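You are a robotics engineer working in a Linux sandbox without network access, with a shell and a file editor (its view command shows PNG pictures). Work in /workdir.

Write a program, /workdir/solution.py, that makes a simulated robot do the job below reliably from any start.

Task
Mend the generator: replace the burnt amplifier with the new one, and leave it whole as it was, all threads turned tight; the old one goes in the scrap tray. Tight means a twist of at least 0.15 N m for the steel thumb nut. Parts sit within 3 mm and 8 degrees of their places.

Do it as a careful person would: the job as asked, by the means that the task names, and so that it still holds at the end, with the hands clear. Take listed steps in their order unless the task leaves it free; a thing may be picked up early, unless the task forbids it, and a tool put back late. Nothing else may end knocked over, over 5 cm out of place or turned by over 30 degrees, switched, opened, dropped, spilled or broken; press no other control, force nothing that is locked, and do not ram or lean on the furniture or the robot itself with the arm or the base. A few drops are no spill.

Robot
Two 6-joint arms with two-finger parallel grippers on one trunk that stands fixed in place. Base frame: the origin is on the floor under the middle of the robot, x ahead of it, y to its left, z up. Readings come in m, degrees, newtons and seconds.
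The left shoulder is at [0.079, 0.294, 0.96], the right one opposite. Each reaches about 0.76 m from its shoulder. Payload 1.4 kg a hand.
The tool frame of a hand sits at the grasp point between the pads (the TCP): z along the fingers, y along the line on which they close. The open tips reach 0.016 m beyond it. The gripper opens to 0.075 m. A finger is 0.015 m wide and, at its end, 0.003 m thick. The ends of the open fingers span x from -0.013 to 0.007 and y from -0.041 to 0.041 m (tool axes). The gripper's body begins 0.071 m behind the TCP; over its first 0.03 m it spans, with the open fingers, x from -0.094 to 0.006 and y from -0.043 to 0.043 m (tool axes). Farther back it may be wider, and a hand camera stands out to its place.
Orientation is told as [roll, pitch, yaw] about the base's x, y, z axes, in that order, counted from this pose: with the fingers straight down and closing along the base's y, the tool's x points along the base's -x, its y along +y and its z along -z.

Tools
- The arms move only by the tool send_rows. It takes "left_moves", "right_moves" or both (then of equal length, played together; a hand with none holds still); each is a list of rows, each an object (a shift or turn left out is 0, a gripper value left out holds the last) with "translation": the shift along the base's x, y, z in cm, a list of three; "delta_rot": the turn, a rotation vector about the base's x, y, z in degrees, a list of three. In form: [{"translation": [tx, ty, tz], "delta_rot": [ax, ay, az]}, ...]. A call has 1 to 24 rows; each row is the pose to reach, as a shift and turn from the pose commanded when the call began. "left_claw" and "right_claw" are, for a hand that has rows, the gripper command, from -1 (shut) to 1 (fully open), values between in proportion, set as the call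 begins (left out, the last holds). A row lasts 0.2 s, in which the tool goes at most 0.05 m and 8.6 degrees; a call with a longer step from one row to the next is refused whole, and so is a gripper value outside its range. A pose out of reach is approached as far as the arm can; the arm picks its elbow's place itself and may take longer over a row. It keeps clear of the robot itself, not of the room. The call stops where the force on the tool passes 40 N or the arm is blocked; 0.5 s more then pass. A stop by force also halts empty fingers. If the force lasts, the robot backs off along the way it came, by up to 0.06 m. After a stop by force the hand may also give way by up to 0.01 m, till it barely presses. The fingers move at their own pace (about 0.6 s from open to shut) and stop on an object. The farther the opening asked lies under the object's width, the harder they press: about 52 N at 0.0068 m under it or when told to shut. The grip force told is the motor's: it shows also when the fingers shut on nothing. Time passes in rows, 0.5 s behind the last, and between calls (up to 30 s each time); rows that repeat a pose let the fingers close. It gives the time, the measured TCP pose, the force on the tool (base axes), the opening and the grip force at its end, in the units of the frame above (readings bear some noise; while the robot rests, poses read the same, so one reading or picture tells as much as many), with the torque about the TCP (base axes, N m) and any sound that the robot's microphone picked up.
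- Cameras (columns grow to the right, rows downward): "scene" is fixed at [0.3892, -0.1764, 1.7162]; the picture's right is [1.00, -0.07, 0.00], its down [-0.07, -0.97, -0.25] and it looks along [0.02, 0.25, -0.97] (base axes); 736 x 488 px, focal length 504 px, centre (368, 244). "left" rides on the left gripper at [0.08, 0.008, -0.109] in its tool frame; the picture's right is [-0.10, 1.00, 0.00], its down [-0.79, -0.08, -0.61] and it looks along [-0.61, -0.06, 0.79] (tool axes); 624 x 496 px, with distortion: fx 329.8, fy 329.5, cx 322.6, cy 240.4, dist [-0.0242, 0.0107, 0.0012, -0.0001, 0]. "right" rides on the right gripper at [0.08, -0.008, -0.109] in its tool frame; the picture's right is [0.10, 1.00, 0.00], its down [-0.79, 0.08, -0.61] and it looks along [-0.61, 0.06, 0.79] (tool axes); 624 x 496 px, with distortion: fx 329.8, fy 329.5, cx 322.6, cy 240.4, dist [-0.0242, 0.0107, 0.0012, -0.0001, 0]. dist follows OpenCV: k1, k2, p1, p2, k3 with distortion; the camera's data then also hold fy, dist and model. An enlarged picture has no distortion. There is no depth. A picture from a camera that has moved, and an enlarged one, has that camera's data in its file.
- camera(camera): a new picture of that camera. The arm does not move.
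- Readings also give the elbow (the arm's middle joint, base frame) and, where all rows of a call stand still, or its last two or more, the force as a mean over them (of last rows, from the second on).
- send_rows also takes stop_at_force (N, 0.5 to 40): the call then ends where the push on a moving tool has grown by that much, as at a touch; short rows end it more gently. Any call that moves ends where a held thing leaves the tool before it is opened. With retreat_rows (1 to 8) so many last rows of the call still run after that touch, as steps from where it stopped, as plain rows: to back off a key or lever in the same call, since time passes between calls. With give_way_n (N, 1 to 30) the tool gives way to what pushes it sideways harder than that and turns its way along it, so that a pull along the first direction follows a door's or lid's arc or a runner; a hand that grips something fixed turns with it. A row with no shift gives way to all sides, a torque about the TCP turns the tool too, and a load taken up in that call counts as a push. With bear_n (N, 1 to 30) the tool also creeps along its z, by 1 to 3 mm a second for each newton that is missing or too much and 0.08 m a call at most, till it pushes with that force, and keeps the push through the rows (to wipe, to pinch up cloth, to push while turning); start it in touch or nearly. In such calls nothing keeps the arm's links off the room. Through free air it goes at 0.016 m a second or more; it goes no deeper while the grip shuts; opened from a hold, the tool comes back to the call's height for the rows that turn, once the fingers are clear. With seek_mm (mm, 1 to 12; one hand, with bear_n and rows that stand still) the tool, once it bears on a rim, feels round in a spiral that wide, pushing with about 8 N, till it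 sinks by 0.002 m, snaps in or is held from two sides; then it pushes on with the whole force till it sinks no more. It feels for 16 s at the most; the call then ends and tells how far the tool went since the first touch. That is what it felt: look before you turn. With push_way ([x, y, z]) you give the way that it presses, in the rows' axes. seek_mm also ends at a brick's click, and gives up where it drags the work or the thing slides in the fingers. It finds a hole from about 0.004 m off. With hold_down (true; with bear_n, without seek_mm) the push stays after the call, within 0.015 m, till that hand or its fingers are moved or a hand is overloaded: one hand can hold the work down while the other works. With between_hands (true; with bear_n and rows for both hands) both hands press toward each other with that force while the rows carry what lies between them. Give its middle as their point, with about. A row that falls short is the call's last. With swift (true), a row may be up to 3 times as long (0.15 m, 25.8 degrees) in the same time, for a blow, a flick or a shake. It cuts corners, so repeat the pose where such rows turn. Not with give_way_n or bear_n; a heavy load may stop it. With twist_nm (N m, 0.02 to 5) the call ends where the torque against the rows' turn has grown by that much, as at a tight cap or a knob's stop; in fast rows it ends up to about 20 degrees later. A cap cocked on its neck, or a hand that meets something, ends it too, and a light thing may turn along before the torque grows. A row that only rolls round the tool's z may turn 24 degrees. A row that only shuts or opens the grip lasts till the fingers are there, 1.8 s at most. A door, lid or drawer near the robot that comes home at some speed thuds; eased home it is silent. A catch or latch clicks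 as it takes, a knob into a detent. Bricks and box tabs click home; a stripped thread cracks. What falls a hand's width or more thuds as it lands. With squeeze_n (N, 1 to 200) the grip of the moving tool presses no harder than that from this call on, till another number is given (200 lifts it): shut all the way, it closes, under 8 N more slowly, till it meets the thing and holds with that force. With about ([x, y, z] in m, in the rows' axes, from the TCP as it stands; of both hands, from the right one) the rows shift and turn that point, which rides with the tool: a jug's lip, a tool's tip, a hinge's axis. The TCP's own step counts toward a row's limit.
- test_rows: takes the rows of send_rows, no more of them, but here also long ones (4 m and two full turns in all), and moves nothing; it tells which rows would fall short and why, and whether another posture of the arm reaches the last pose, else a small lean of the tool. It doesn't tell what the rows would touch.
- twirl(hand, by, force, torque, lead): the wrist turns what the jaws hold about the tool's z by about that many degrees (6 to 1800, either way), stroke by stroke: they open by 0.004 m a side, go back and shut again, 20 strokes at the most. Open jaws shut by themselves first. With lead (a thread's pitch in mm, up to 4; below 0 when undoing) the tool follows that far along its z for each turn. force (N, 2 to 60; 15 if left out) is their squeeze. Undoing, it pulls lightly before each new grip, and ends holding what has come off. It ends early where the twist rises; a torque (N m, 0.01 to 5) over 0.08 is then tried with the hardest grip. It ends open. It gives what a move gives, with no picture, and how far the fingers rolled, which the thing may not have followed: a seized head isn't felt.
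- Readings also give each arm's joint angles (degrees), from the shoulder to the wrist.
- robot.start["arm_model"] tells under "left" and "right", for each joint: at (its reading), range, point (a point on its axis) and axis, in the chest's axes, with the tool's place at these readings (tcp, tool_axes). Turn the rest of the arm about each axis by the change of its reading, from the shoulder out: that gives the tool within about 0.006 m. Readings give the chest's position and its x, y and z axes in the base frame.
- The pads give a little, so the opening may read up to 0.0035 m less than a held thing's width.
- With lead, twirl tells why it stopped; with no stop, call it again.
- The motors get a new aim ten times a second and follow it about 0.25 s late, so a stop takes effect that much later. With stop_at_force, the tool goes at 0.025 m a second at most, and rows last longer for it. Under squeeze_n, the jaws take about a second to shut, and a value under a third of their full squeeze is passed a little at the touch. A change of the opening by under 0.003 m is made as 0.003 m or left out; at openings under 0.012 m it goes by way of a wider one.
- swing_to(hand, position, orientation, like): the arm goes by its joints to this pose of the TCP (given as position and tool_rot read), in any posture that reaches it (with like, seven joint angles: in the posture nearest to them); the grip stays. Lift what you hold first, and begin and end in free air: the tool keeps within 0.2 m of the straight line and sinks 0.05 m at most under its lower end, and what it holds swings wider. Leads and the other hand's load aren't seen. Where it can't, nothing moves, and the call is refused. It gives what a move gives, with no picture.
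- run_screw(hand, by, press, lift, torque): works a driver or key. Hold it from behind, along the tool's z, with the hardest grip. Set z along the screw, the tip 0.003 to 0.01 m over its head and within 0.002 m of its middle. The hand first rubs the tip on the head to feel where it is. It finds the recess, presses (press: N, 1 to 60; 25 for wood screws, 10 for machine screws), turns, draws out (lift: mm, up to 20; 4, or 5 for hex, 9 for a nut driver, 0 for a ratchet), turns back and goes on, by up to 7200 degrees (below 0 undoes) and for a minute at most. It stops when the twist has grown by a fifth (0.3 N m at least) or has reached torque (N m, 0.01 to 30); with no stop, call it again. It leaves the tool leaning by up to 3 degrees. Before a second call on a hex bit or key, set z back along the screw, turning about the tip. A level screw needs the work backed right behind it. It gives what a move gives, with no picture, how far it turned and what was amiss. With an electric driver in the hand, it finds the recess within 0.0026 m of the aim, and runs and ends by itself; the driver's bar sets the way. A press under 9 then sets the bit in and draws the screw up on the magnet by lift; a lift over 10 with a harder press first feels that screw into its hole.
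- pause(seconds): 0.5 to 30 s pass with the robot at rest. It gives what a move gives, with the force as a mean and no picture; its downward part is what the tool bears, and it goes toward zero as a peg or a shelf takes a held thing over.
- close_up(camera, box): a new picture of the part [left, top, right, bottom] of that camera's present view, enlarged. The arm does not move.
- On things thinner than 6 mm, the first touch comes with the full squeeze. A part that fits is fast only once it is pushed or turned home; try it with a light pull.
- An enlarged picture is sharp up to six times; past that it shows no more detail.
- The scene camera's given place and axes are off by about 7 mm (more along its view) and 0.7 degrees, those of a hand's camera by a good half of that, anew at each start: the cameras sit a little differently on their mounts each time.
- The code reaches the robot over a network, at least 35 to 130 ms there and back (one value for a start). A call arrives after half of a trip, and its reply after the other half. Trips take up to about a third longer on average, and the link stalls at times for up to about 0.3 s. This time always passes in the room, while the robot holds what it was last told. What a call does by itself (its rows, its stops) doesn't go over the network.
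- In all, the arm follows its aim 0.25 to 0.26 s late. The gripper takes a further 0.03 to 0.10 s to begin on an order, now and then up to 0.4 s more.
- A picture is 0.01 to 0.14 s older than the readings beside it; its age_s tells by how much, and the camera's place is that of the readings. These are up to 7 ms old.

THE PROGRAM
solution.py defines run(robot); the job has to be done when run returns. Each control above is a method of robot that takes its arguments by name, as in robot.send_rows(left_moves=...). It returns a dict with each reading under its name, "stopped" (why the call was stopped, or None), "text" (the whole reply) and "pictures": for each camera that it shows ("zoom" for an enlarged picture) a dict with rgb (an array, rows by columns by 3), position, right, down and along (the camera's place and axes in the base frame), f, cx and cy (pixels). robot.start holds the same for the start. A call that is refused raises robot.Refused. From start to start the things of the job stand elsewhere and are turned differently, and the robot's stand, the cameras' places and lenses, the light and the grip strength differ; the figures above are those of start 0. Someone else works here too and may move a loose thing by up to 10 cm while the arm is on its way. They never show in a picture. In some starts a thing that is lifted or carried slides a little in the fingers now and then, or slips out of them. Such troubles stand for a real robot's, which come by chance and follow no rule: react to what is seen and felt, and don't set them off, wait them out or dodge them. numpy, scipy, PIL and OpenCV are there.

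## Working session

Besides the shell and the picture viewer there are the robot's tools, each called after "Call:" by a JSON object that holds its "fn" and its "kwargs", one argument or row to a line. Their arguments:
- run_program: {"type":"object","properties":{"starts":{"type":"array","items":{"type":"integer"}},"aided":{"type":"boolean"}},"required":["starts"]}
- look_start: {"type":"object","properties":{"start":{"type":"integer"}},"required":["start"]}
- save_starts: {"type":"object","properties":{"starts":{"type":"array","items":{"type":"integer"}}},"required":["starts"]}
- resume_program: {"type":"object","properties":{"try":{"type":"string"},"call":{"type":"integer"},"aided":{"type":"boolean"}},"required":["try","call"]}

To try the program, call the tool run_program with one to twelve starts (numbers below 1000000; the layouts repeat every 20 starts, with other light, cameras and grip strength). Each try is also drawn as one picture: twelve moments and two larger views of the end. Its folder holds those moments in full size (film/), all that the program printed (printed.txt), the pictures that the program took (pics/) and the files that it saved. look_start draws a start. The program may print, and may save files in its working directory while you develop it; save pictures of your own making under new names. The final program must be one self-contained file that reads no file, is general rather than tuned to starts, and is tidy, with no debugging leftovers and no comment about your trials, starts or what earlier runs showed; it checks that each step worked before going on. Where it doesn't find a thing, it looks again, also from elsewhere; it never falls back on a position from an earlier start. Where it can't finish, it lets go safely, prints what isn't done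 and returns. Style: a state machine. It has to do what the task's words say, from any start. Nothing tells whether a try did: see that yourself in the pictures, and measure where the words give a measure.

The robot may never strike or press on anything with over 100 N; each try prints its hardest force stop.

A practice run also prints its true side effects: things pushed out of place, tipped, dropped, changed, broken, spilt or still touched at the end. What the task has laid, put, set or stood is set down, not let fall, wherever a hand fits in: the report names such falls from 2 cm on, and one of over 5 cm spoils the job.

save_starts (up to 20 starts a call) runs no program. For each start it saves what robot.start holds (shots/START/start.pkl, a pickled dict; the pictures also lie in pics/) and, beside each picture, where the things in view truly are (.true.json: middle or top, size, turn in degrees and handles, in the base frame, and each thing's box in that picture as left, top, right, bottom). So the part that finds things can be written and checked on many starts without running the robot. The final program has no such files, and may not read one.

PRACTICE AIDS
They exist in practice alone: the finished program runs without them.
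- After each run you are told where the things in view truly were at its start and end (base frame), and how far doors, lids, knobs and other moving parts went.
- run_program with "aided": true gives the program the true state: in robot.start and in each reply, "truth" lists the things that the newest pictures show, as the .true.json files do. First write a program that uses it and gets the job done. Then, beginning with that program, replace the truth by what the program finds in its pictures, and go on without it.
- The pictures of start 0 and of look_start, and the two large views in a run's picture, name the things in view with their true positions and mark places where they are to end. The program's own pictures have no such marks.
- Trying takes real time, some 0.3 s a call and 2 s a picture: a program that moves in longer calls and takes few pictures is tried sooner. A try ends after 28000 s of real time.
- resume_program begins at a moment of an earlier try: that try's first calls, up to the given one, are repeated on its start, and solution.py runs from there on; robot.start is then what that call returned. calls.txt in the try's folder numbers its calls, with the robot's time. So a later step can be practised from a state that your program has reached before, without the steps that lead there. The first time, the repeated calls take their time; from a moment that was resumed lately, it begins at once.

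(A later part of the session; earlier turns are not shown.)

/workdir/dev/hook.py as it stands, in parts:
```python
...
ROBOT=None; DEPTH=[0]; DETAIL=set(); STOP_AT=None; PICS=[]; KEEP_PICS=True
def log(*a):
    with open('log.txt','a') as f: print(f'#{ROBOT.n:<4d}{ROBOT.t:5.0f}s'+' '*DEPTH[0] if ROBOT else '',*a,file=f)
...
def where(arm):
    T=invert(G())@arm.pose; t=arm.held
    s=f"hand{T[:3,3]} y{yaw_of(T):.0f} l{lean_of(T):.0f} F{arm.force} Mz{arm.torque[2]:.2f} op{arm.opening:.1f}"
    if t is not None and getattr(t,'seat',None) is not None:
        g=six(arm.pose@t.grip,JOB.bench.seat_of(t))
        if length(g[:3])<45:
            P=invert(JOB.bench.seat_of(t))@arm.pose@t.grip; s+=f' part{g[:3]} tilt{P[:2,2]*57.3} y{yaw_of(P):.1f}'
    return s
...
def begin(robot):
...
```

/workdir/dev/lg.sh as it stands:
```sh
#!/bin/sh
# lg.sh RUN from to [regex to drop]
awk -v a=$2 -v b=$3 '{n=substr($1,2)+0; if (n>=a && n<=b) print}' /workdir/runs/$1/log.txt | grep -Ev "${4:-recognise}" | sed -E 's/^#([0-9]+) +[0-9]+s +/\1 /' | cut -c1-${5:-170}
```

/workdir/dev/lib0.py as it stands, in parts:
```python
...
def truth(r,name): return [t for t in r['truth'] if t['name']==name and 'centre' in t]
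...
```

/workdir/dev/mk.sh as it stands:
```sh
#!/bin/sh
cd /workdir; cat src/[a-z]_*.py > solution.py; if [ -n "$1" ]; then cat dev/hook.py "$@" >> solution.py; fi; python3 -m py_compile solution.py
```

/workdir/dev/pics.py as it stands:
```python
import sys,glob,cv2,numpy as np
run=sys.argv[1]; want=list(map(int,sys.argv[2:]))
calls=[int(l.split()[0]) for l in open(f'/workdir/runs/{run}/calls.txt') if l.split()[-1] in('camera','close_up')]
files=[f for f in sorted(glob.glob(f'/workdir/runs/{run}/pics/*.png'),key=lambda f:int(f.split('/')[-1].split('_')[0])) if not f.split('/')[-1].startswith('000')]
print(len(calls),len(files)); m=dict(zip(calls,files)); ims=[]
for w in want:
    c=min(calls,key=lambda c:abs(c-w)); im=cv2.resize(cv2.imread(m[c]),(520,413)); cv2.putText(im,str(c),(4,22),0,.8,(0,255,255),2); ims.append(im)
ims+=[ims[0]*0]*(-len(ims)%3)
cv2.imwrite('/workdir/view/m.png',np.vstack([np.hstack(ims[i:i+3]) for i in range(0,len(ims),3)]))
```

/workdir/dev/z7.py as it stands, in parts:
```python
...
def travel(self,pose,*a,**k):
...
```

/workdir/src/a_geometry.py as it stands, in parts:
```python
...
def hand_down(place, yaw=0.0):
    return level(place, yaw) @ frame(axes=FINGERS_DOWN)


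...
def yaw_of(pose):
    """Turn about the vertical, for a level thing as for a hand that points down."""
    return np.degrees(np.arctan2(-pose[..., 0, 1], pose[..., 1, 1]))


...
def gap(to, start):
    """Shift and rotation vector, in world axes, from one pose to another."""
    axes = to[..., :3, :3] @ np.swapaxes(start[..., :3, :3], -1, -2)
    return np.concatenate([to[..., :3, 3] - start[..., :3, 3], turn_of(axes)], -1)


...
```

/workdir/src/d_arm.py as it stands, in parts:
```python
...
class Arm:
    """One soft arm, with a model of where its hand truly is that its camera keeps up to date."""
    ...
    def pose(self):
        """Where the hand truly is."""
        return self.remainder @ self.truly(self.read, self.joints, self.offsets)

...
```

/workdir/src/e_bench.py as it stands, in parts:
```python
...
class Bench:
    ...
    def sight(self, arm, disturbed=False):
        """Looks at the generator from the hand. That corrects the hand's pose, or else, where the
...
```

Call:
{"fn": "run_program", "kwargs": {
  "starts": [90,98,102,103,104,105,106,107,108,109,110,111]
}}

```text
start 90: the program ran to its end; ended at 1243 s after 605 calls; force stops 1, the hardest at 40 N; side effects: none; picture: runs/044_start90/film.png
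truly, at the start (base frame, m): generator cover middle [0.407, 0.018, 0.79], turned -45.0 degrees; amplifier middle [0.537, 0.067, 0.756], turned 171.0 degrees; steel thumb nut middle [0.385, 0.078, 0.792], turned -45.0 degrees; steel thumb nut middle [0.467, -0.004, 0.792], turned -45.0 degrees; ribbed knob middle [0.366, 0.019, 0.794], turned -45.0 degrees; ribbed knob middle [0.408, -0.023, 0.794], turned -45.0 degrees; scrap tray top [0.615, -0.134, 0.75], turned 135.0 degrees; generator case middle [0.407, 0.018, 0.771], turned -45.0 degrees; repair work board middle [0.421, 0.032, 0.747], turned -45.0 degrees; scrap tray middle [0.615, -0.134, 0.758], turned -45.0 degrees; generator leaflet middle [0.677, 0.208, 0.873], turned -45.0 degrees; folded club t-shirt middle [0.232, 0.496, 0.771], turned -44.0 degrees
truly, at the end (base frame, m): generator cover middle [0.407, 0.021, 0.79], turned -44.0 degrees; steel thumb nut middle [0.385, 0.082, 0.792], turned 18.0 degrees; steel thumb nut middle [0.468, 0.001, 0.792], turned 87.0 degrees; ribbed knob middle [0.366, 0.022, 0.794], turned -46.0 degrees; ribbed knob middle [0.408, -0.02, 0.794], turned -46.0 degrees; burnt amplifier middle [0.6, -0.14, 0.76], turned -163.0 degrees; scrap tray top [0.615, -0.134, 0.75], turned 135.0 degrees; folded club t-shirt middle [0.232, 0.496, 0.771], turned -44.0 degrees; folded club t-shirt middle [0.235, 0.506, 0.75], turned -46.0 degrees
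Trouble in 'turn the nuts on tight': the left arm stopped: stopped in row 22 (left hand): the force on the tool passed its limit at 40 N (the readings are from after the stop); the commanded pose is now the measured one.
The generator is mended.

start 98: the program ran to its end; ended at 1168 s after 592 calls; force stops 0; side effects: none; picture: runs/044_start98/film.png
truly, at the start (base frame, m): generator cover middle [0.407, 0.088, 0.79], turned -45.0 degrees; amplifier middle [0.506, 0.14, 0.756], turned -153.0 degrees; steel thumb nut middle [0.385, 0.149, 0.792], turned -45.0 degrees; steel thumb nut middle [0.467, 0.067, 0.792], turned -45.0 degrees; ribbed knob middle [0.366, 0.09, 0.794], turned -45.0 degrees; ribbed knob middle [0.408, 0.047, 0.794], turned -45.0 degrees; scrap tray top [0.615, -0.064, 0.75], turned 135.0 degrees; generator case middle [0.407, 0.088, 0.771], turned -45.0 degrees; repair work board middle [0.421, 0.103, 0.747], turned -45.0 degrees; scrap tray middle [0.615, -0.064, 0.758], turned -45.0 degrees; generator leaflet middle [0.661, 0.303, 0.873], turned -48.0 degrees
truly, at the end (base frame, m): generator cover middle [0.407, 0.089, 0.79], turned -45.0 degrees; steel thumb nut middle [0.385, 0.15, 0.792], turned 19.0 degrees; steel thumb nut middle [0.468, 0.069, 0.792], turned -54.0 degrees; ribbed knob middle [0.366, 0.09, 0.794], turned -45.0 degrees; ribbed knob middle [0.409, 0.048, 0.794], turned -45.0 degrees; burnt amplifier middle [0.607, -0.065, 0.76], turned 16.0 degrees; scrap tray top [0.615, -0.064, 0.75], turned 135.0 degrees; folded club t-shirt middle [0.232, 0.567, 0.771], turned -44.0 degrees; folded club t-shirt middle [0.235, 0.576, 0.75], turned -46.0 degrees
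Trouble in 'put the cover on': the left arm stopped: stopped in row 5 (left hand): the held thing left the tool; the commanded pose is now the measured one.
The generator is mended.

start 102: the program ran to its end; ended at 961 s after 459 calls; force stops 0; side effects: none; picture: runs/044_start102/film.png
truly, at the start (base frame, m): generator cover middle [0.336, 0.088, 0.79], turned -45.0 degrees; amplifier middle [0.431, -0.111, 0.756], turned 12.0 degrees; steel thumb nut middle [0.315, 0.149, 0.792], turned -45.0 degrees; steel thumb nut middle [0.397, 0.067, 0.792], turned -45.0 degrees; ribbed knob middle [0.295, 0.09, 0.794], turned -45.0 degrees; ribbed knob middle [0.337, 0.047, 0.794], turned -45.0 degrees; scrap tray top [0.488, 0.024, 0.75], turned 19.0 degrees; generator case middle [0.336, 0.088, 0.771], turned -45.0 degrees; repair work board middle [0.35, 0.103, 0.747], turned -45.0 degrees; generator leaflet middle [0.487, 0.379, 0.873], turned -43.0 degrees; scrap tray middle [0.488, 0.024, 0.758], turned -161.0 degrees
truly, at the end (base frame, m): generator cover middle [0.338, 0.089, 0.79], turned -46.0 degrees; steel thumb nut middle [0.317, 0.151, 0.792], turned 24.0 degrees; steel thumb nut middle [0.398, 0.068, 0.792], turned -35.0 degrees; ribbed knob middle [0.296, 0.091, 0.794], turned -46.0 degrees; ribbed knob middle [0.338, 0.048, 0.794], turned -47.0 degrees; burnt amplifier middle [0.489, 0.026, 0.76], turned 79.0 degrees; scrap tray top [0.488, 0.024, 0.75], turned 19.0 degrees; folded club t-shirt middle [0.161, 0.567, 0.771], turned -44.0 degrees; folded club t-shirt middle [0.164, 0.576, 0.75], turned -46.0 degrees; generator leaflet middle [0.487, 0.379, 0.873], turned -43.0 degrees; generator case middle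 [0.337, 0.09, 0.771], turned -46.0 degrees; repair work board middle [0.35, 0.103, 0.747], turned -45.0 degrees
The generator is mended.

start 103: the program ran to its end; ended at 1207 s after 576 calls; force stops 0; side effects: none; picture: runs/044_start103/film.png
truly, at the start (base frame, m): generator cover middle [0.477, 0.159, 0.79], turned -45.0 degrees; amplifier middle [0.472, 0.028, 0.756], turned 95.0 degrees; steel thumb nut middle [0.456, 0.22, 0.792], turned -45.0 degrees; steel thumb nut middle [0.538, 0.138, 0.792], turned -45.0 degrees; ribbed knob middle [0.436, 0.161, 0.794], turned -45.0 degrees; ribbed knob middle [0.479, 0.118, 0.794], turned -45.0 degrees; scrap tray top [0.686, 0.007, 0.75], turned 135.0 degrees; generator case middle [0.477, 0.159, 0.771], turned -45.0 degrees; repair work board middle [0.491, 0.173, 0.747], turned -45.0 degrees; generator leaflet middle [0.704, 0.376, 0.873], turned -40.0 degrees; folded club t-shirt middle [0.302, 0.638, 0.771], turned -44.0 degrees
truly, at the end (base frame, m): generator cover middle [0.478, 0.162, 0.79], turned -45.0 degrees; steel thumb nut middle [0.458, 0.223, 0.792], turned 21.0 degrees; steel thumb nut middle [0.54, 0.141, 0.792], turned -37.0 degrees; ribbed knob middle [0.438, 0.163, 0.794], turned -45.0 degrees; ribbed knob middle [0.48, 0.121, 0.794], turned -46.0 degrees; burnt amplifier middle [0.68, 0.01, 0.76], turned -16.0 degrees; scrap tray top [0.686, 0.007, 0.75], turned 135.0 degrees; folded club t-shirt middle [0.302, 0.638, 0.771], turned -44.0 degrees; folded club t-shirt middle [0.305, 0.647, 0.75], turned -46.0 degrees
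Trouble in 'lay the burnt amplifier in the scrap tray': the burnt amplifier is not in the scrap tray.
The generator is mended.

start 104: the program ran to its end; ended at 1082 s after 534 calls; force stops 0; side effects: none; picture: runs/044_start104/film.png
truly, at the start (base frame, m): generator cover middle [0.477, 0.159, 0.79], turned -45.0 degrees; amplifier middle [0.482, 0.032, 0.756], turned 95.0 degrees; steel thumb nut middle [0.456, 0.22, 0.792], turned -45.0 degrees; steel thumb nut middle [0.538, 0.138, 0.792], turned -45.0 degrees; ribbed knob middle [0.436, 0.161, 0.794], turned -45.0 degrees; ribbed knob middle [0.479, 0.118, 0.794], turned -45.0 degrees; scrap tray top [0.611, 0.1, 0.75], turned -137.0 degrees; generator case middle [0.477, 0.159, 0.771], turned -45.0 degrees; repair work board middle [0.491, 0.173, 0.747], turned -45.0 degrees; scrap tray middle [0.611, 0.1, 0.758], turned 43.0 degrees
truly, at the end (base frame, m): generator cover middle [0.486, 0.165, 0.79], turned -45.0 degrees; steel thumb nut middle [0.463, 0.226, 0.792], turned -5.0 degrees; steel thumb nut middle [0.546, 0.144, 0.792], turned -154.0 degrees; ribbed knob middle [0.444, 0.166, 0.794], turned -45.0 degrees; ribbed knob middle [0.487, 0.124, 0.794], turned -45.0 degrees; burnt amplifier middle [0.606, 0.105, 0.76], turned -16.0 degrees; scrap tray top [0.611, 0.1, 0.75], turned -137.0 degrees; folded club t-shirt middle [0.302, 0.638, 0.771], turned -44.0 degrees; folded club t-shirt middle [0.305, 0.647, 0.75], turned -46.0 degrees
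The generator is mended.

start 105: the program ran to its end; ended at 1357 s after 618 calls; force stops 0; side effects: tg case was pushed out of place; picture: runs/044_start105/film.png
truly, at the start (base frame, m): generator cover middle [0.407, 0.018, 0.79], turned -45.0 degrees; amplifier middle [0.464, -0.147, 0.756], turned -36.0 degrees; steel thumb nut middle [0.385, 0.078, 0.792], turned -45.0 degrees; steel thumb nut middle [0.467, -0.004, 0.792], turned -45.0 degrees; ribbed knob middle [0.366, 0.019, 0.794], turned -45.0 degrees; ribbed knob middle [0.408, -0.023, 0.794], turned -45.0 degrees; scrap tray top [0.615, -0.134, 0.75], turned 135.0 degrees; generator case middle [0.407, 0.018, 0.771], turned -45.0 degrees; repair work board middle [0.421, 0.032, 0.747], turned -45.0 degrees; scrap tray middle [0.615, -0.134, 0.758], turned -45.0 degrees; generator leaflet middle [0.619, 0.282, 0.873], turned -41.0 degrees; folded club t-shirt middle [0.232, 0.496, 0.771], turned -44.0 degrees; folded club t-shirt middle [0.235, 0.506, 0.75], turned -46.0 degrees
truly, at the end (base frame, m): generator cover middle [0.45, 0.128, 0.754], turned -43.0 degrees; amplifier middle [0.36, 0.063, 0.77], turned 137.0 degrees; steel thumb nut middle [0.266, 0.194, 0.753], turned 46.0 degrees; steel thumb nut middle [0.345, 0.177, 0.753], turned 140.0 degrees; ribbed knob middle [0.251, 0.13, 0.754], turned -74.0 degrees; ribbed knob middle [0.424, -0.044, 0.754], turned 76.0 degrees; burnt amplifier middle [0.602, -0.136, 0.76], turned -164.0 degrees; scrap tray top [0.615, -0.135, 0.75], turned 135.0 degrees; folded club t-shirt middle [0.232, 0.496, 0.771], turned -44.0 degrees; folded club t-shirt middle [0.235, 0.506, 0.75], turned -46.0 degrees
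Trouble in 'put the cover on': the cover does not go in.
Trouble in 'put the cover on': the cover does not go in.
Trouble in 'put the cover on': the cover does not go in.
Trouble in 'put the cover on': the cover does not go in.
Trouble in 'put the cover on': the cover does not go in.
Trouble in 'put the cover on': the cover does not go in.
Not done: put the cover on; turn the nuts on tight; push the knobs on; put the generator back in its place.

start 106: the program ran to its end; ended at 1130 s after 552 calls; force stops 0; side effects: none; picture: runs/044_start106/film.png
truly, at the start (base frame, m): generator cover middle [0.477, 0.018, 0.79], turned -45.0 degrees; amplifier middle [0.474, -0.141, 0.756], turned -130.0 degrees; steel thumb nut middle [0.456, 0.078, 0.792], turned -45.0 degrees; steel thumb nut middle [0.538, -0.004, 0.792], turned -45.0 degrees; ribbed knob middle [0.436, 0.019, 0.794], turned -45.0 degrees; scrap tray top [0.615, -0.181, 0.75], turned -94.0 degrees; generator case middle [0.477, 0.018, 0.771], turned -45.0 degrees; repair work board middle [0.491, 0.032, 0.747], turned -45.0 degrees; generator leaflet middle [0.614, 0.296, 0.873], turned -44.0 degrees; scrap tray middle [0.615, -0.181, 0.758], turned 86.0 degrees; folded club t-shirt middle [0.302, 0.496, 0.771], turned -44.0 degrees; folded club t-shirt middle [0.305, 0.506, 0.75], turned -46.0 degrees
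truly, at the end (base frame, m): generator cover middle [0.484, 0.024, 0.79], turned -45.0 degrees; steel thumb nut middle [0.461, 0.085, 0.792], turned -170.0 degrees; steel thumb nut middle [0.545, 0.004, 0.792], turned -50.0 degrees; ribbed knob middle [0.443, 0.025, 0.794], turned -47.0 degrees; ribbed knob middle [0.486, -0.017, 0.794], turned -44.0 degrees; burnt amplifier middle [0.604, -0.181, 0.76], turned 178.0 degrees; scrap tray top [0.615, -0.181, 0.75], turned -94.0 degrees; folded club t-shirt middle [0.302, 0.496, 0.771], turned -44.0 degrees
The generator is mended.

start 107: the program ran to its end; ended at 1016 s after 502 calls; force stops 0; side effects: none; picture: runs/044_start107/film.png
truly, at the start (base frame, m): generator cover middle [0.371, 0.194, 0.79], turned -45.0 degrees; amplifier middle [0.523, 0.108, 0.756], turned 36.0 degrees; steel thumb nut middle [0.35, 0.255, 0.792], turned -45.0 degrees; steel thumb nut middle [0.432, 0.173, 0.792], turned -45.0 degrees; ribbed knob middle [0.33, 0.196, 0.794], turned -45.0 degrees; ribbed knob middle [0.373, 0.153, 0.794], turned -45.0 degrees; scrap tray top [0.58, 0.042, 0.75], turned 135.0 degrees; generator case middle [0.371, 0.194, 0.771], turned -45.0 degrees; repair work board middle [0.385, 0.209, 0.747], turned -45.0 degrees; generator leaflet middle [0.617, 0.428, 0.873], turned -48.0 degrees; scrap tray middle [0.58, 0.042, 0.758], turned -45.0 degrees; folded club t-shirt middle [0.196, 0.673, 0.771], turned -44.0 degrees; folded club t-shirt middle [0.199, 0.682, 0.75], turned -46.0 degrees
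truly, at the end (base frame, m): generator cover middle [0.371, 0.195, 0.79], turned -45.0 degrees; steel thumb nut middle [0.35, 0.256, 0.792], turned 9.0 degrees; steel thumb nut middle [0.432, 0.174, 0.792], turned -22.0 degrees; ribbed knob middle [0.331, 0.196, 0.794], turned -45.0 degrees; ribbed knob middle [0.373, 0.154, 0.794], turned -46.0 degrees; burnt amplifier middle [0.565, 0.055, 0.76], turned -15.0 degrees; scrap tray top [0.58, 0.042, 0.75], turned 135.0 degrees; folded club t-shirt middle [0.196, 0.673, 0.771], turned -44.0 degrees; folded club t-shirt middle [0.199, 0.682, 0.75], turned -46.0 degrees; generator case middle [0.372, 0.195, 0.771], turned -45.0 degrees; repair work board middle [0.385, 0.209, 0.747], turned -45.0 degrees; generator leaflet middle [0.617, 0.428, 0.873], turned -48.0 degrees
Trouble in 'put the cover on': the left arm stopped: stopped in row 6 (left hand): the held thing left the tool; the commanded pose is now the measured one.
The generator is mended.

start 108: the program ran to its end; ended at 1060 s after 514 calls; force stops 0; side effects: none; picture: runs/044_start108/film.png
truly, at the start (base frame, m): generator cover middle [0.442, 0.194, 0.79], turned -45.0 degrees; amplifier middle [0.533, -0.035, 0.756], turned 170.0 degrees; steel thumb nut middle [0.421, 0.255, 0.792], turned -45.0 degrees; steel thumb nut middle [0.503, 0.173, 0.792], turned -45.0 degrees; ribbed knob middle [0.401, 0.196, 0.794], turned -45.0 degrees; ribbed knob middle [0.443, 0.153, 0.794], turned -45.0 degrees; scrap tray top [0.603, 0.053, 0.75], turned -13.0 degrees; generator case middle [0.442, 0.194, 0.771], turned -45.0 degrees; repair work board middle [0.456, 0.209, 0.747], turned -45.0 degrees; generator leaflet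 middle [0.632, 0.443, 0.873], turned -47.0 degrees; folded club t-shirt middle [0.267, 0.673, 0.771], turned -44.0 degrees; folded club t-shirt middle [0.27, 0.682, 0.75], turned -46.0 degrees; scrap tray middle [0.603, 0.053, 0.758], turned 167.0 degrees
truly, at the end (base frame, m): generator cover middle [0.447, 0.196, 0.79], turned -45.0 degrees; steel thumb nut middle [0.425, 0.256, 0.792], turned -11.0 degrees; steel thumb nut middle [0.507, 0.174, 0.792], turned -20.0 degrees; ribbed knob middle [0.406, 0.197, 0.794], turned -45.0 degrees; ribbed knob middle [0.448, 0.154, 0.794], turned -55.0 degrees; burnt amplifier middle [0.616, 0.043, 0.76], turned -13.0 degrees; scrap tray top [0.603, 0.053, 0.75], turned -13.0 degrees; folded club t-shirt middle [0.267, 0.673, 0.771], turned -44.0 degrees; folded club t-shirt middle [0.27, 0.682, 0.75], turned -46.0 degrees; generator case middle [0.447, 0.195, 0.771], turned -45.0 degrees; repair work board middle [0.456, 0.209, 0.747], turned -45.0 degrees; generator leaflet middle [0.632, 0.443, 0.873], turned -47.0 degrees
Trouble in 'lift off the cover': the left arm stopped: stopped in row 4 (left hand): the held thing left the tool; the commanded pose is now the measured one.
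The generator is mended.

start 109: the program ran to its end; ended at 969 s after 472 calls; force stops 0; side effects: none; picture: runs/044_start109/film.png
truly, at the start (base frame, m): generator cover middle [0.371, 0.053, 0.79], turned -45.0 degrees; amplifier middle [0.526, 0.048, 0.756], turned 97.0 degrees; steel thumb nut middle [0.35, 0.114, 0.792], turned -45.0 degrees; steel thumb nut middle [0.432, 0.032, 0.792], turned -45.0 degrees; ribbed knob middle [0.33, 0.054, 0.794], turned -45.0 degrees; ribbed knob middle [0.373, 0.012, 0.794], turned -45.0 degrees; scrap tray top [0.44, -0.181, 0.75], turned 19.0 degrees; scrap tray middle [0.44, -0.181, 0.758], turned -161.0 degrees; generator case middle [0.371, 0.053, 0.771], turned -45.0 degrees; repair work board middle [0.385, 0.067, 0.747], turned -45.0 degrees; generator leaflet middle [0.602, 0.287, 0.873], turned -44.0 degrees; folded club t-shirt middle [0.196, 0.532, 0.771], turned -44.0 degrees; folded club t-shirt middle [0.199, 0.541, 0.75], turned -46.0 degrees
truly, at the end (base frame, m): generator cover middle [0.372, 0.054, 0.79], turned -46.0 degrees; steel thumb nut middle [0.351, 0.115, 0.792], turned -19.0 degrees; steel thumb nut middle [0.433, 0.032, 0.792], turned 146.0 degrees; ribbed knob middle [0.331, 0.055, 0.794], turned -45.0 degrees; ribbed knob middle [0.373, 0.013, 0.794], turned -46.0 degrees; burnt amplifier middle [0.44, -0.184, 0.76], turned 140.0 degrees; scrap tray top [0.44, -0.181, 0.75], turned 19.0 degrees; folded club t-shirt middle [0.196, 0.532, 0.771], turned -44.0 degrees; folded club t-shirt middle [0.199, 0.541, 0.75], turned -46.0 degrees; scrap tray middle [0.44, -0.181, 0.758], turned -161.0 degrees
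The generator is mended.

start 110: the program ran to its end; ended at 1167 s after 582 calls; force stops 0; side effects: none; picture: runs/044_start110/film.png
truly, at the start (base frame, m): generator cover middle [0.407, 0.018, 0.79], turned -45.0 degrees; amplifier middle [0.537, 0.067, 0.756], turned 171.0 degrees; steel thumb nut middle [0.385, 0.078, 0.792], turned -45.0 degrees; steel thumb nut middle [0.467, -0.004, 0.792], turned -45.0 degrees; ribbed knob middle [0.366, 0.019, 0.794], turned -45.0 degrees; ribbed knob middle [0.408, -0.023, 0.794], turned -45.0 degrees; scrap tray top [0.615, -0.134, 0.75], turned 135.0 degrees; generator case middle [0.407, 0.018, 0.771], turned -45.0 degrees; repair work board middle [0.421, 0.032, 0.747], turned -45.0 degrees; generator leaflet middle [0.677, 0.208, 0.873], turned -45.0 degrees; scrap tray middle [0.615, -0.134, 0.758], turned -45.0 degrees; folded club t-shirt middle [0.232, 0.496, 0.771], turned -44.0 degrees
truly, at the end (base frame, m): generator cover middle [0.417, 0.02, 0.79], turned -43.0 degrees; steel thumb nut middle [0.394, 0.081, 0.792], turned -6.0 degrees; steel thumb nut middle [0.478, 0.002, 0.792], turned 85.0 degrees; ribbed knob middle [0.376, 0.021, 0.794], turned -43.0 degrees; ribbed knob middle [0.419, -0.02, 0.794], turned -44.0 degrees; burnt amplifier middle [0.605, -0.138, 0.76], turned -165.0 degrees; scrap tray top [0.615, -0.134, 0.75], turned 135.0 degrees; folded club t-shirt middle [0.232, 0.496, 0.771], turned -44.0 degrees; folded club t-shirt middle [0.235, 0.506, 0.75], turned -46.0 degrees
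The generator is mended.

start 111: the program ran to its end; ended at 1197 s after 590 calls; force stops 0; side effects: none; picture: runs/044_start111/film.png
truly, at the start (base frame, m): generator cover middle [0.477, 0.159, 0.79], turned -45.0 degrees; amplifier middle [0.45, 0.311, 0.756], turned -22.0 degrees; steel thumb nut middle [0.456, 0.22, 0.792], turned -45.0 degrees; steel thumb nut middle [0.538, 0.138, 0.792], turned -45.0 degrees; ribbed knob middle [0.436, 0.161, 0.794], turned -45.0 degrees; ribbed knob middle [0.479, 0.118, 0.794], turned -45.0 degrees; scrap tray top [0.662, 0.045, 0.75], turned 46.0 degrees; generator case middle [0.477, 0.159, 0.771], turned -45.0 degrees; repair work board middle [0.491, 0.173, 0.747], turned -45.0 degrees; generator leaflet middle [0.714, 0.388, 0.873], turned -49.0 degrees; folded club t-shirt middle [0.302, 0.638, 0.771], turned -44.0 degrees
truly, at the end (base frame, m): generator cover middle [0.484, 0.167, 0.79], turned -45.0 degrees; steel thumb nut middle [0.463, 0.227, 0.792], turned -12.0 degrees; steel thumb nut middle [0.545, 0.145, 0.792], turned 175.0 degrees; ribbed knob middle [0.444, 0.168, 0.794], turned -46.0 degrees; ribbed knob middle [0.486, 0.126, 0.795], turned -47.0 degrees; burnt amplifier middle [0.659, 0.046, 0.76], turned 165.0 degrees; scrap tray top [0.662, 0.045, 0.75], turned 46.0 degrees; folded club t-shirt middle [0.302, 0.638, 0.771], turned -44.0 degrees; folded club t-shirt middle [0.305, 0.647, 0.75], turned -46.0 degrees
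The generator is mended.
```

```bash
cd /workdir; grep -H vacant runs/044*/log.txt | cut -c10-120; echo; dev/lg.sh 044_start105 0 999 'recog|taking|sight|ease' 150 | awk '/FIT_COVER/{p=1} p' | head -50
```

```text
start102/log.txt:#105   227s vacant True G[ 69 115   0]y30l0 struck 4
start102/log.txt:#166   376s vacant True G[-147   61    0]y60l0 struck 4
start103/log.txt:#190   449s vacant True G[-98 126   0]y0l0 struck 1
start105/log.txt:#187   441s vacant True G[ 28 127   0]y0l0 struck 22
start108/log.txt:#250   536s   vacant True G[124 -71   0]y-0l0 struck 1
start111/log.txt:#207   464s vacant True G[ 21 154   0]y150l0 struck 1

254 ===== FIT_COVER
254 fit_part cover
254 insert cover
254 take cover .
256 inspect L cover
259 measure: cover True m=1.00 s=0.97 G[ 30.7 121.7  -0.6  -0.1  -0.3  -1. ] d[-0.4  2.9 -0.6]
261 measure: cover True m=1.00 s=0.73 G[ 29.9 121.4  -0.1   0.1  -0.3  -0.9] d[-0.9  0.3  0.6]
263 measure: cover True m=0.98 s=0.67 G[ 29.6 121.4  -0.6   0.3  -0.4  -0.9] d[-0.2  0.2 -0.5]
264 shut_on: hand[ 29.3 134.2  23.4] y14 l0 F[-3.1  1.7  0.6] Mz0.00 op47.1
266 regard: True m=0.85 s=0.64 grip[  2.7 -11.9  23.9] tilt[-0.1 -0.7] moved[ 0.3  0.5 -0.3  0.7 -0.3  0.2]
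271 regard: True m=0.85 s=0.64 grip[  2.6 -12.   24. ] tilt[-0.1 -0.8] moved[ 0.1 -0.1 -0.1  0.  -0.   0.1]
276 regard: True m=0.86 s=0.64 grip[  2.7 -12.   24. ] tilt[-0.2 -0.9] moved[-0.1  0.  -0.   0.2  0.1 -0.1]
281 regard: True m=0.85 s=0.64 grip[  2.6 -11.8  24. ] tilt[-0.3 -0.5] moved[ 0.2  0.1  0.  -0.3  0.3  0.1]
287 regard: True m=0.82 s=0.64 grip[  2.8 -11.9  23.9] tilt[-0.3 -0.7] moved[-0.2  0.   0.1  0.2 -0.1 -0.1]
292 regard: True m=0.85 s=0.65 grip[  2.7 -12.   24. ] tilt[-0.3 -0.9] moved[ 0.  -0.1 -0.1  0.2 -0.1  0. ]
297 regard: True m=0.83 s=0.63 grip[  2.8 -11.9  24. ] tilt[-0.5 -0.7] moved[-0.   0.1  0.  -0.1  0.3  0. ]
302 regard: True m=0.82 s=0.64 grip[  2.8 -11.8  23.9] tilt[-0.6 -0.6] moved[ 0.   0.1  0.1 -0.   0.1  0. ]
306 PRINT Trouble in 'put the cover on': the cover does not go in.
306 ===== FIT_COVER
308 lay L G[ 18 121   0]y0l0
310 regard: True m=0.85 s=0.64 grip[  2.9 -12.2  23.8] tilt[-0.3 -1.4] moved[-0.3 -0.2  0.   0.6 -0.6 -0. ]
313 free cover fallen False fitted False G[ 19 122   0]y-0l0
313 ===== fit_part cover
313 fit_part cover
313 insert cover
313 take cover .
313 inspect L cover
316 measure: cover True m=1.00 s=0.93 G[ 19.5 121.7   0.1  -0.1  -0.2  -0.3] d[-4.4 -0.7  0.1]
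318 measure: cover True m=1.00 s=0.71 G[ 19.1 122.5  -0.2  -0.   -0.3  -0.1] d[ 0.3  0.9 -0.3]
321 measure: cover True m=1.00 s=0.66 G[ 18.7 122.3  -0.6   0.2  -0.3  -0.1] d[-0.5  0.1 -0.4]
323 shut_on: hand[ 19.  135.6  21.5] y15 l0 F[ 3.5 -2.3  0. ] Mz0.03 op47.1
325 regard: True m=0.83 s=0.63 grip[  3.1 -11.8  22.1] tilt[ 0.1 -0.6] moved[-0.1  1.  -0.7  0.5 -0.4 -0.2]
331 regard: True m=0.82 s=0.63 grip[  3.2 -11.9  22.2] tilt[ 0.1 -0.9] moved[-0.1 -0.1 -0.   0.3 -0.1 -0.1]
336 regard: True m=0.79 s=0.63 grip[  3.1 -11.8  22.1] tilt[ 0.2 -1. ] moved[ 0.1  0.   0.1 -0.  -0.1  0.1]
341 regard: True m=0.82 s=0.64 grip[  3.2 -11.8  22.1] tilt[ 0.1 -0.9] moved[-0.1  0.  -0.  -0.   0.1 -0.1]
347 regard: True m=0.83 s=0.63 grip[  3.1 -11.7  22.1] tilt[ 0.  -0.6] moved[ 0.1  0.   0.1 -0.2  0.2 -0. ]
352 regard: True m=0.82 s=0.64 grip[  3.2 -11.8  22.2] tilt[-0.  -0.7] moved[-0.1 -0.  -0.1  0.1  0.  -0. ]
360 regard: True m=0.86 s=0.65 grip[  3.1 -11.9  22.2] tilt[-0.1 -0.9] moved[ 0.  -0.1 -0.   0.3 -0.  -0. ]
365 regard: True m=0.85 s=0.64 grip[  3.3 -11.9  22.1] tilt[-0.1 -1. ] moved[-0.2  0.   0.   0.  -0.1  0. ]
369 PRINT Trouble in 'put the cover on': the cover does not go in.
369 ===== FIT_COVER
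371 lay L G[ 18 121   0]y0l0
373 regard: True m=0.87 s=0.63 grip[  3.2 -11.6  21.9] tilt[-0.  -0.2] moved[ 0.2  0.2  0.3 -0.7  0.3  0.1]
376 free cover fallen False fitted False G[ 19 121   0]y0l0
376 ===== fit_part cover
376 fit_part cover
376 insert cover
376 take cover .
376 inspect L cover
379 measure: cover True m=1.00 s=0.93 G[ 20.  121.1   0.1  -0.2  -0.3   0. ] d[-4.5 -0.7  0.1]
```

```bash
cd /workdir && dev/lg.sh 044_start90 0 999 'recog|taking' 170 | grep -B14 -A10 "passed its limit" | head -50; echo; dev/lg.sh 044_start103 0 999 'recog|taking' 170 | grep -B12 -A8 "not in the scrap"
```

```text
307 insert left nut
307 take left nut .
307 inspect L left nut
310 measure: left nut True m=1.00 s=1.00 G[-32.6 -93.4   0.2  -0.1  -0.    0.2] d[-0.8  0.3  0.2]
312 measure: left nut True m=0.97 s=1.00 G[-32.8 -92.3   0.8  -0.1  -0.    0.2] d[0.6 0.9 0.6]
316 measure: left nut True m=0.92 s=1.00 G[-33.8 -92.9   0.8  -0.    0.    0.2] d[-1.1  0.2  0.1]
318 shut_on: hand[-33.8 -93.1  20.9] y-15 l0 F[-0.8  0.6 -0.3] Mz-0.02 op23.5
321 regard: True m=0.72 s=0.74 grip[-0.1 -0.2 20.5] tilt[-0.2  0.7] moved[ 0.2 -0.3 -0.5 -0.5  0.5  0. ]
330 trial 0 land [-0.8  0.5] rest [-0.8  0.1  5.3]
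332 push_home: True [-1.3 -1.   5.7]
336 offset_of: left nut [-0.   0.1 -0.1 -0.   0.  -0. ] m=0.98 s=1.00 true 
336 ===== screw_down left nut
336 screw_down left nut
343 shut_on: hand[-58.1  28.4  64.9] y128 l1 F[ 2.  -0.7  1. ] Mz0.02 op23.9 part[-0.1  0.7  5.3] tilt[-0.6  0.2] y128.0
355 !! stopped in row 22 (left hand): the force on the tool passed its limit at 40 N (the readings are from after the stop); the commanded pose is now the measured one
355 PRINT Trouble in 'turn the nuts on tight': the left arm stopped: stopped in row 22 (left hand): the force on the tool passed its limit at 40 N (the readings are from 
355 ===== TIGHTEN_NUTS
355 screw_down left nut
362 shut_on: hand[-57.3  27.   62.9] y126 l0 F[-0.2 -0.5 -0.4] Mz0.00 op23.8 part[-0.2 -0.2  4. ] tilt[0.5 0.1] y126.2
384 stroke: -234 False rise0.6 hand[-57.2  28.4  58.8] y-107 l0 F[ 2.5 -1.5  4. ] Mz0.08 op23.9
389 !! stopped in row 5 (left hand): the torque grew by the amount asked; the commanded pose is now the measured one
389 stroke: -234 True rise0.4 hand[-58.4  28.9  59.6] y49 l1 F[ 2.7 -0.4  1. ] Mz-0.10 op23.7
395 !! stopped in row 6 (left hand): the torque grew by the amount asked; the commanded pose is now the measured one
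395 stroke: -90 True rise0.0 hand[-58.8  27.4  59. ] y42 l0 F[-1.  -0.6  0.6] Mz-0.04 op23.5
396 !! stopped in row 3 (left hand): the torque grew by the amount asked; the commanded pose is now the measured one
396 stroke: -12 True rise0.0 hand[-58.6  27.5  59.1] y41 l0 F[0.8 0.3 0. ] Mz-0.06 op23.5

218 regard: True m=0.92 s=0.99 grip[ 0.3  0.1 25.9] tilt[ 0.  -0.4] moved[ 0.1  0.1 -0.7  0.3 -0.3  0. ]
221 take burnt amplifier .
221 inspect L burnt amplifier
224 measure: burnt amplifier True m=0.96 s=1.00 G[  1.5 -89.3  -0.3   0.   -0.    0.2] d[ 0.9  1.1 -0.3]
226 measure: burnt amplifier True m=0.95 s=1.00 G[  2.7 -89.3   0.1  -0.   -0.5   0.1] d[ 0.9 -0.9  0.5]
228 measure: burnt amplifier True m=0.92 s=1.00 G[  2.8 -90.    0.1   0.   -0.5  -0. ] d[-0.4 -0.6  0. ]
229 shut_on: hand[ -5.3 -89.7  27.5] y0 l28 F[ 0.4  0.5 -0.1] Mz-0.03 op23.0
229 lay L G[298  50  11]y28l22
231 regard: True m=0.76 s=0.98 grip[ 5.7  0.1 28.5] tilt[-26.   -0.2] moved[ 1.  -0.2  0.5 -0.1 -1.  -0. ]
234 inspect L scrap tray
237 measure: scrap tray True m=0.96 s=1.00 G[334.   54.4  -8.6   1.1   0.6  89. ] d[ 1.3 -7.2 -8.6]
239 measure: burnt amplifier True m=0.60 s=1.00 G[296.4  48.6   6.4   0.1  -1.1  27.5] d[-8.1  2.5  2.4]
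239 PRINT Trouble in 'lay the burnt amplifier in the scrap tray': the burnt amplifier is not in the scrap tray.
239 ===== SCRAP_AMPLIFIER
240 inspect R scrap tray
243 measure: scrap tray True m=1.00 s=1.00 G[286.8  48.9  -2.3  -0.1  -0.3  -0.7] d[-13.1  -3.   -2.3]
245 measure: burnt amplifier False m=0.34 s=1.00 G[280.1  25.1  10.4   0.2   0.2  -0.2] d[-7.2 -8.9  6.4]
246 measure: burnt amplifier False m=0.24 s=1.00 G[316.6  76.5   5.5  -0.   -0.5  -0.7] d[ 1.7 -4.6  1.5]
247 measure: burnt amplifier False m=0.20 s=1.00 G[262.4  81.    2.8  -0.   -0.2  -0.7] d[ 1.4  1.1 -1.2]
248 measure: burnt amplifier False m=0.31 s=1.00 G[261.6  29.7   6.9  -0.   -0.3  -0.6] d[-4.9 -1.5  2.9]
249 measure: burnt amplifier False m=0.19 s=1.00 G[278.   18.4   2.6  -0.3  -0.2 -93.2] d[-2.8 -1.6 -1.4]
```

```bash
cd /workdir && dev/lg.sh 044_start103 249 262 'recog|taking' 170; echo; dev/lg.sh 044_start90 343 358 'xx' 220; dev/lg.sh 044_start105 236 266 'recog|taking' 170 | grep -v measure; python3 dev/pics.py 044_start105 252 266 276 257 310 316
```

```text
249 measure: burnt amplifier False m=0.19 s=1.00 G[278.   18.4   2.6  -0.3  -0.2 -93.2] d[-2.8 -1.6 -1.4]
249 ===== FIT_AMPLIFIER
249 fit_part new amplifier
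249 insert new amplifier
249 take new amplifier .
250 inspect L new amplifier
253 measure: new amplifier True m=0.86 s=1.00 G[117.4 -90.5   3.1   0.6   0.5 -41.5] d[-1.5  1.6  3.1]
255 measure: new amplifier True m=0.98 s=1.00 G[120.9 -89.8   1.   -0.   -0.2 -41.6] d[ 3.  -1.9 -2.1]
258 measure: new amplifier True m=0.98 s=1.00 G[121.3 -89.8   1.6  -0.1  -0.3 -41.7] d[ 0.3 -0.2  0.6]
259 shut_on: hand[121.1 -89.1  29. ] y-42 l0 F[ 1.8 -1.9  0.4] Mz0.00 op23.0

343 shut_on: hand[-58.1  28.4  64.9] y128 l1 F[ 2.  -0.7  1. ] Mz0.02 op23.9 part[-0.1  0.7  5.3] tilt[-0.6  0.2] y128.0
355 !! stopped in row 22 (left hand): the force on the tool passed its limit at 40 N (the readings are from after the stop); the commanded pose is now the measured one
355 PRINT Trouble in 'turn the nuts on tight': the left arm stopped: stopped in row 22 (left hand): the force on the tool passed its limit at 40 N (the readings are from after the stop); the commanded pose is now the mea
355 ===== TIGHTEN_NUTS
355 screw_down left nut
237 regard: True m=0.93 s=0.89 grip[-0.7 -0.  26.4] tilt[0.5 0.2] moved[-0.   0.1  0.   0.5  0.3 -0.2]
248 trial 0 land [ 0.1 -1. ] rest [ 0.4 -0.1  5.5]
249 !! heard: snap
250 push_home: True [0.4 0.3 1.2]
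254 offset_of: new amplifier [ 0.3 -0.3  0.4 -0.4  0.   0.2] m=1.00 s=1.00 true 
254 ===== FIT_COVER
254 fit_part cover
254 insert cover
254 take cover .
256 inspect L cover
264 shut_on: hand[ 29.3 134.2  23.4] y14 l0 F[-3.1  1.7  0.6] Mz0.00 op47.1
266 regard: True m=0.85 s=0.64 grip[  2.7 -11.9  23.9] tilt[-0.1 -0.7] moved[ 0.3  0.5 -0.3  0.7 -0.3  0.2]
164 164
```

View /workdir/view/m.png

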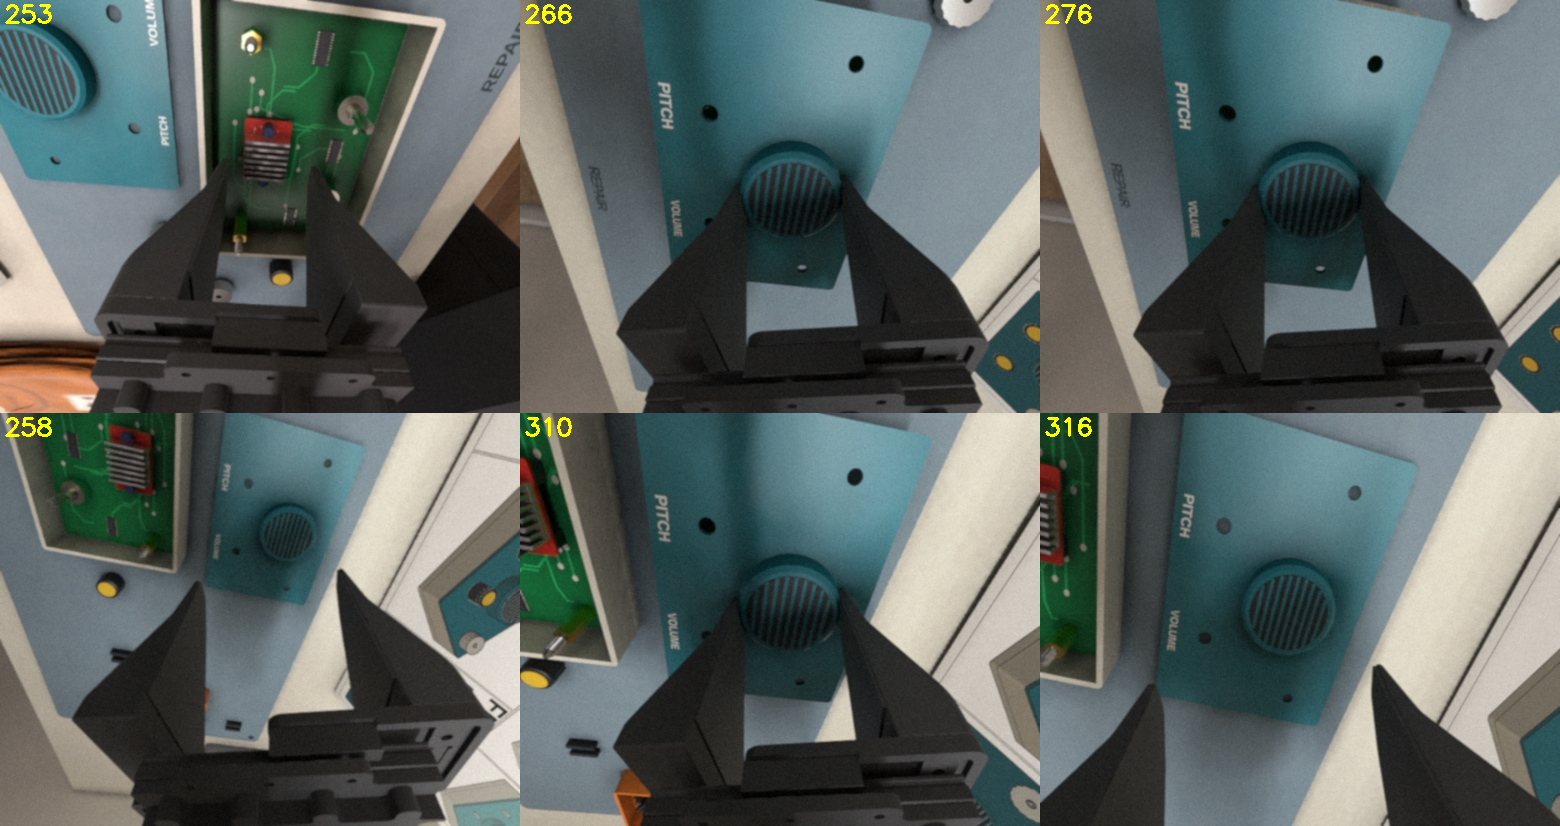

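```bash
cd /workdir && dev/lg.sh 044_start105 0 270 'recog|taking' 170 | grep -E "sight|generator moved|shift"; cat > dev/x1.py <<'E'
RESUME='044_start105/ck_254.pkl'
def run(robot):
    J=begin(robot); b=J.bench; a=b.arms[0]
    _l=Arm.learn
    def learn(self,seen): log('surprise',gap(seen,self.pose),where(self)); _l(self,seen)
    Arm.learn=learn
    for yaw,z in ((15,83),(15,76),(180,70),(15,76),(90,76),(-45,76)):
        a.travel(b.generator.pose@hand_down((0,13,z),yaw),True,65); b.sight(a)
    log(ROBOT.truth.get('generator case'), b.generator.pose[:2,3], yaw_of(b.generator.pose))
E
dev/mk.sh dev/x1.py
```

```text
5 sight r surprise [  5.7 -15.   -2.   -3.8   0.7   1.5] 
7 sight r surprise [ 1.8 -0.  -0.7  0.3  0.1 -0.1] 
9 sight r surprise [-1.5  1.8 -0.2 -0.1 -0.3  0.4] 
12 sight l surprise [-2.2 -2.1 -0.6 -1.   0.8  6.7] 
14 sight l surprise [ 0.8 -2.1 -0.2  0.5  0.  -0.3] 
16 sight l surprise [-2.1  2.  -0.5  0.1 -0.1  0.5] 
28 shift_generator G[-65 -24   0]y0l0
42 generator moved [-0.1 -0.6  0.1]
126 sight l surprise [-2.  -1.6  0.2  0.1 -0.2  0.1] 
208 generator moved [0.7 5.4 0.9]
```

Call:
{"fn": "resume_program", "kwargs": {
  "try": "044_start105",
  "call": 254
}}

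```text
start 105: the program crashed; ended at 573 s after 1 calls; force stops 0; side effects: tg case was pushed out of place; picture: runs/045_start105/film.png
truly, at the start (base frame, m): generator cover middle [0.407, 0.018, 0.79], turned -45.0 degrees; amplifier middle [0.464, -0.147, 0.756], turned -36.0 degrees; steel thumb nut middle [0.385, 0.078, 0.792], turned -45.0 degrees; steel thumb nut middle [0.467, -0.004, 0.792], turned -45.0 degrees; ribbed knob middle [0.366, 0.019, 0.794], turned -45.0 degrees; ribbed knob middle [0.408, -0.023, 0.794], turned -45.0 degrees; scrap tray top [0.615, -0.134, 0.75], turned 135.0 degrees; generator case middle [0.407, 0.018, 0.771], turned -45.0 degrees; repair work board middle [0.421, 0.032, 0.747], turned -45.0 degrees; scrap tray middle [0.615, -0.134, 0.758], turned -45.0 degrees; generator leaflet middle [0.619, 0.282, 0.873], turned -41.0 degrees; folded club t-shirt middle [0.232, 0.496, 0.771], turned -44.0 degrees; folded club t-shirt middle [0.235, 0.506, 0.75], turned -46.0 degrees
truly, at the end (base frame, m): generator cover middle [0.458, 0.122, 0.754], turned -44.0 degrees; amplifier middle [0.361, 0.063, 0.77], turned 137.0 degrees; steel thumb nut middle [0.266, 0.194, 0.753], turned 46.0 degrees; steel thumb nut middle [0.345, 0.178, 0.753], turned 140.0 degrees; ribbed knob middle [0.251, 0.131, 0.754], turned -74.0 degrees; ribbed knob middle [0.424, -0.044, 0.754], turned 76.0 degrees; burnt amplifier middle [0.602, -0.136, 0.76], turned -164.0 degrees; scrap tray top [0.615, -0.134, 0.75], turned 135.0 degrees; generator case middle [0.35, 0.052, 0.771], turned -44.0 degrees; repair work board middle [0.421, 0.032, 0.747], turned -45.0 degrees; generator leaflet middle [0.619, 0.282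, 0.873], turned -41.0 degrees; scrap tray middle [0.615, -0.134, 0.758], turned -45.0 degrees; folded club t-shirt middle [0.232, 0.496, 0.771], turned -44.0 degrees; folded club t-shirt middle [0.235, 0.506, 0.75], turned -46.0 degrees
Traceback (most recent call last):
  File "solution.py", line 2173, in run
    a.travel(b.generator.pose@hand_down((0,13,z),yaw),True,65); b.sight(a)
    ~~~~~~~~^^^^^^^^^^^^^^^^^^^^^^^^^^^^^^^^^^^^^^^^^^^^^^^^^^
  File "solution.py", line 850, in travel
    self.send(rows[1:] + self.ending(goal, calm), opening)
    ~~~~~~~~~^^^^^^^^^^^^^^^^^^^^^^^^^^^^^^^^^^^^^^^^^^^^^
  File "solution.py", line 2034, in g
    try: r=f(self,*a,**k)
           ~^^^^^^^^^^^^^
  File "solution.py", line 794, in send
    raise Trouble(f"the {self.side} arm does not reach that far")
<run_path>.Trouble: the left arm does not reach that far
```

```bash
cd /workdir && cat runs/045_start105/log.txt | cut -c1-200
```

```text
#255   572s !! left hand out of reach, approached as far as the arm can: row 11 (row 11: the arm would meet the other arm; short by 0.023 m and 3.0 degrees) | the right forearm leant on something, up 
```

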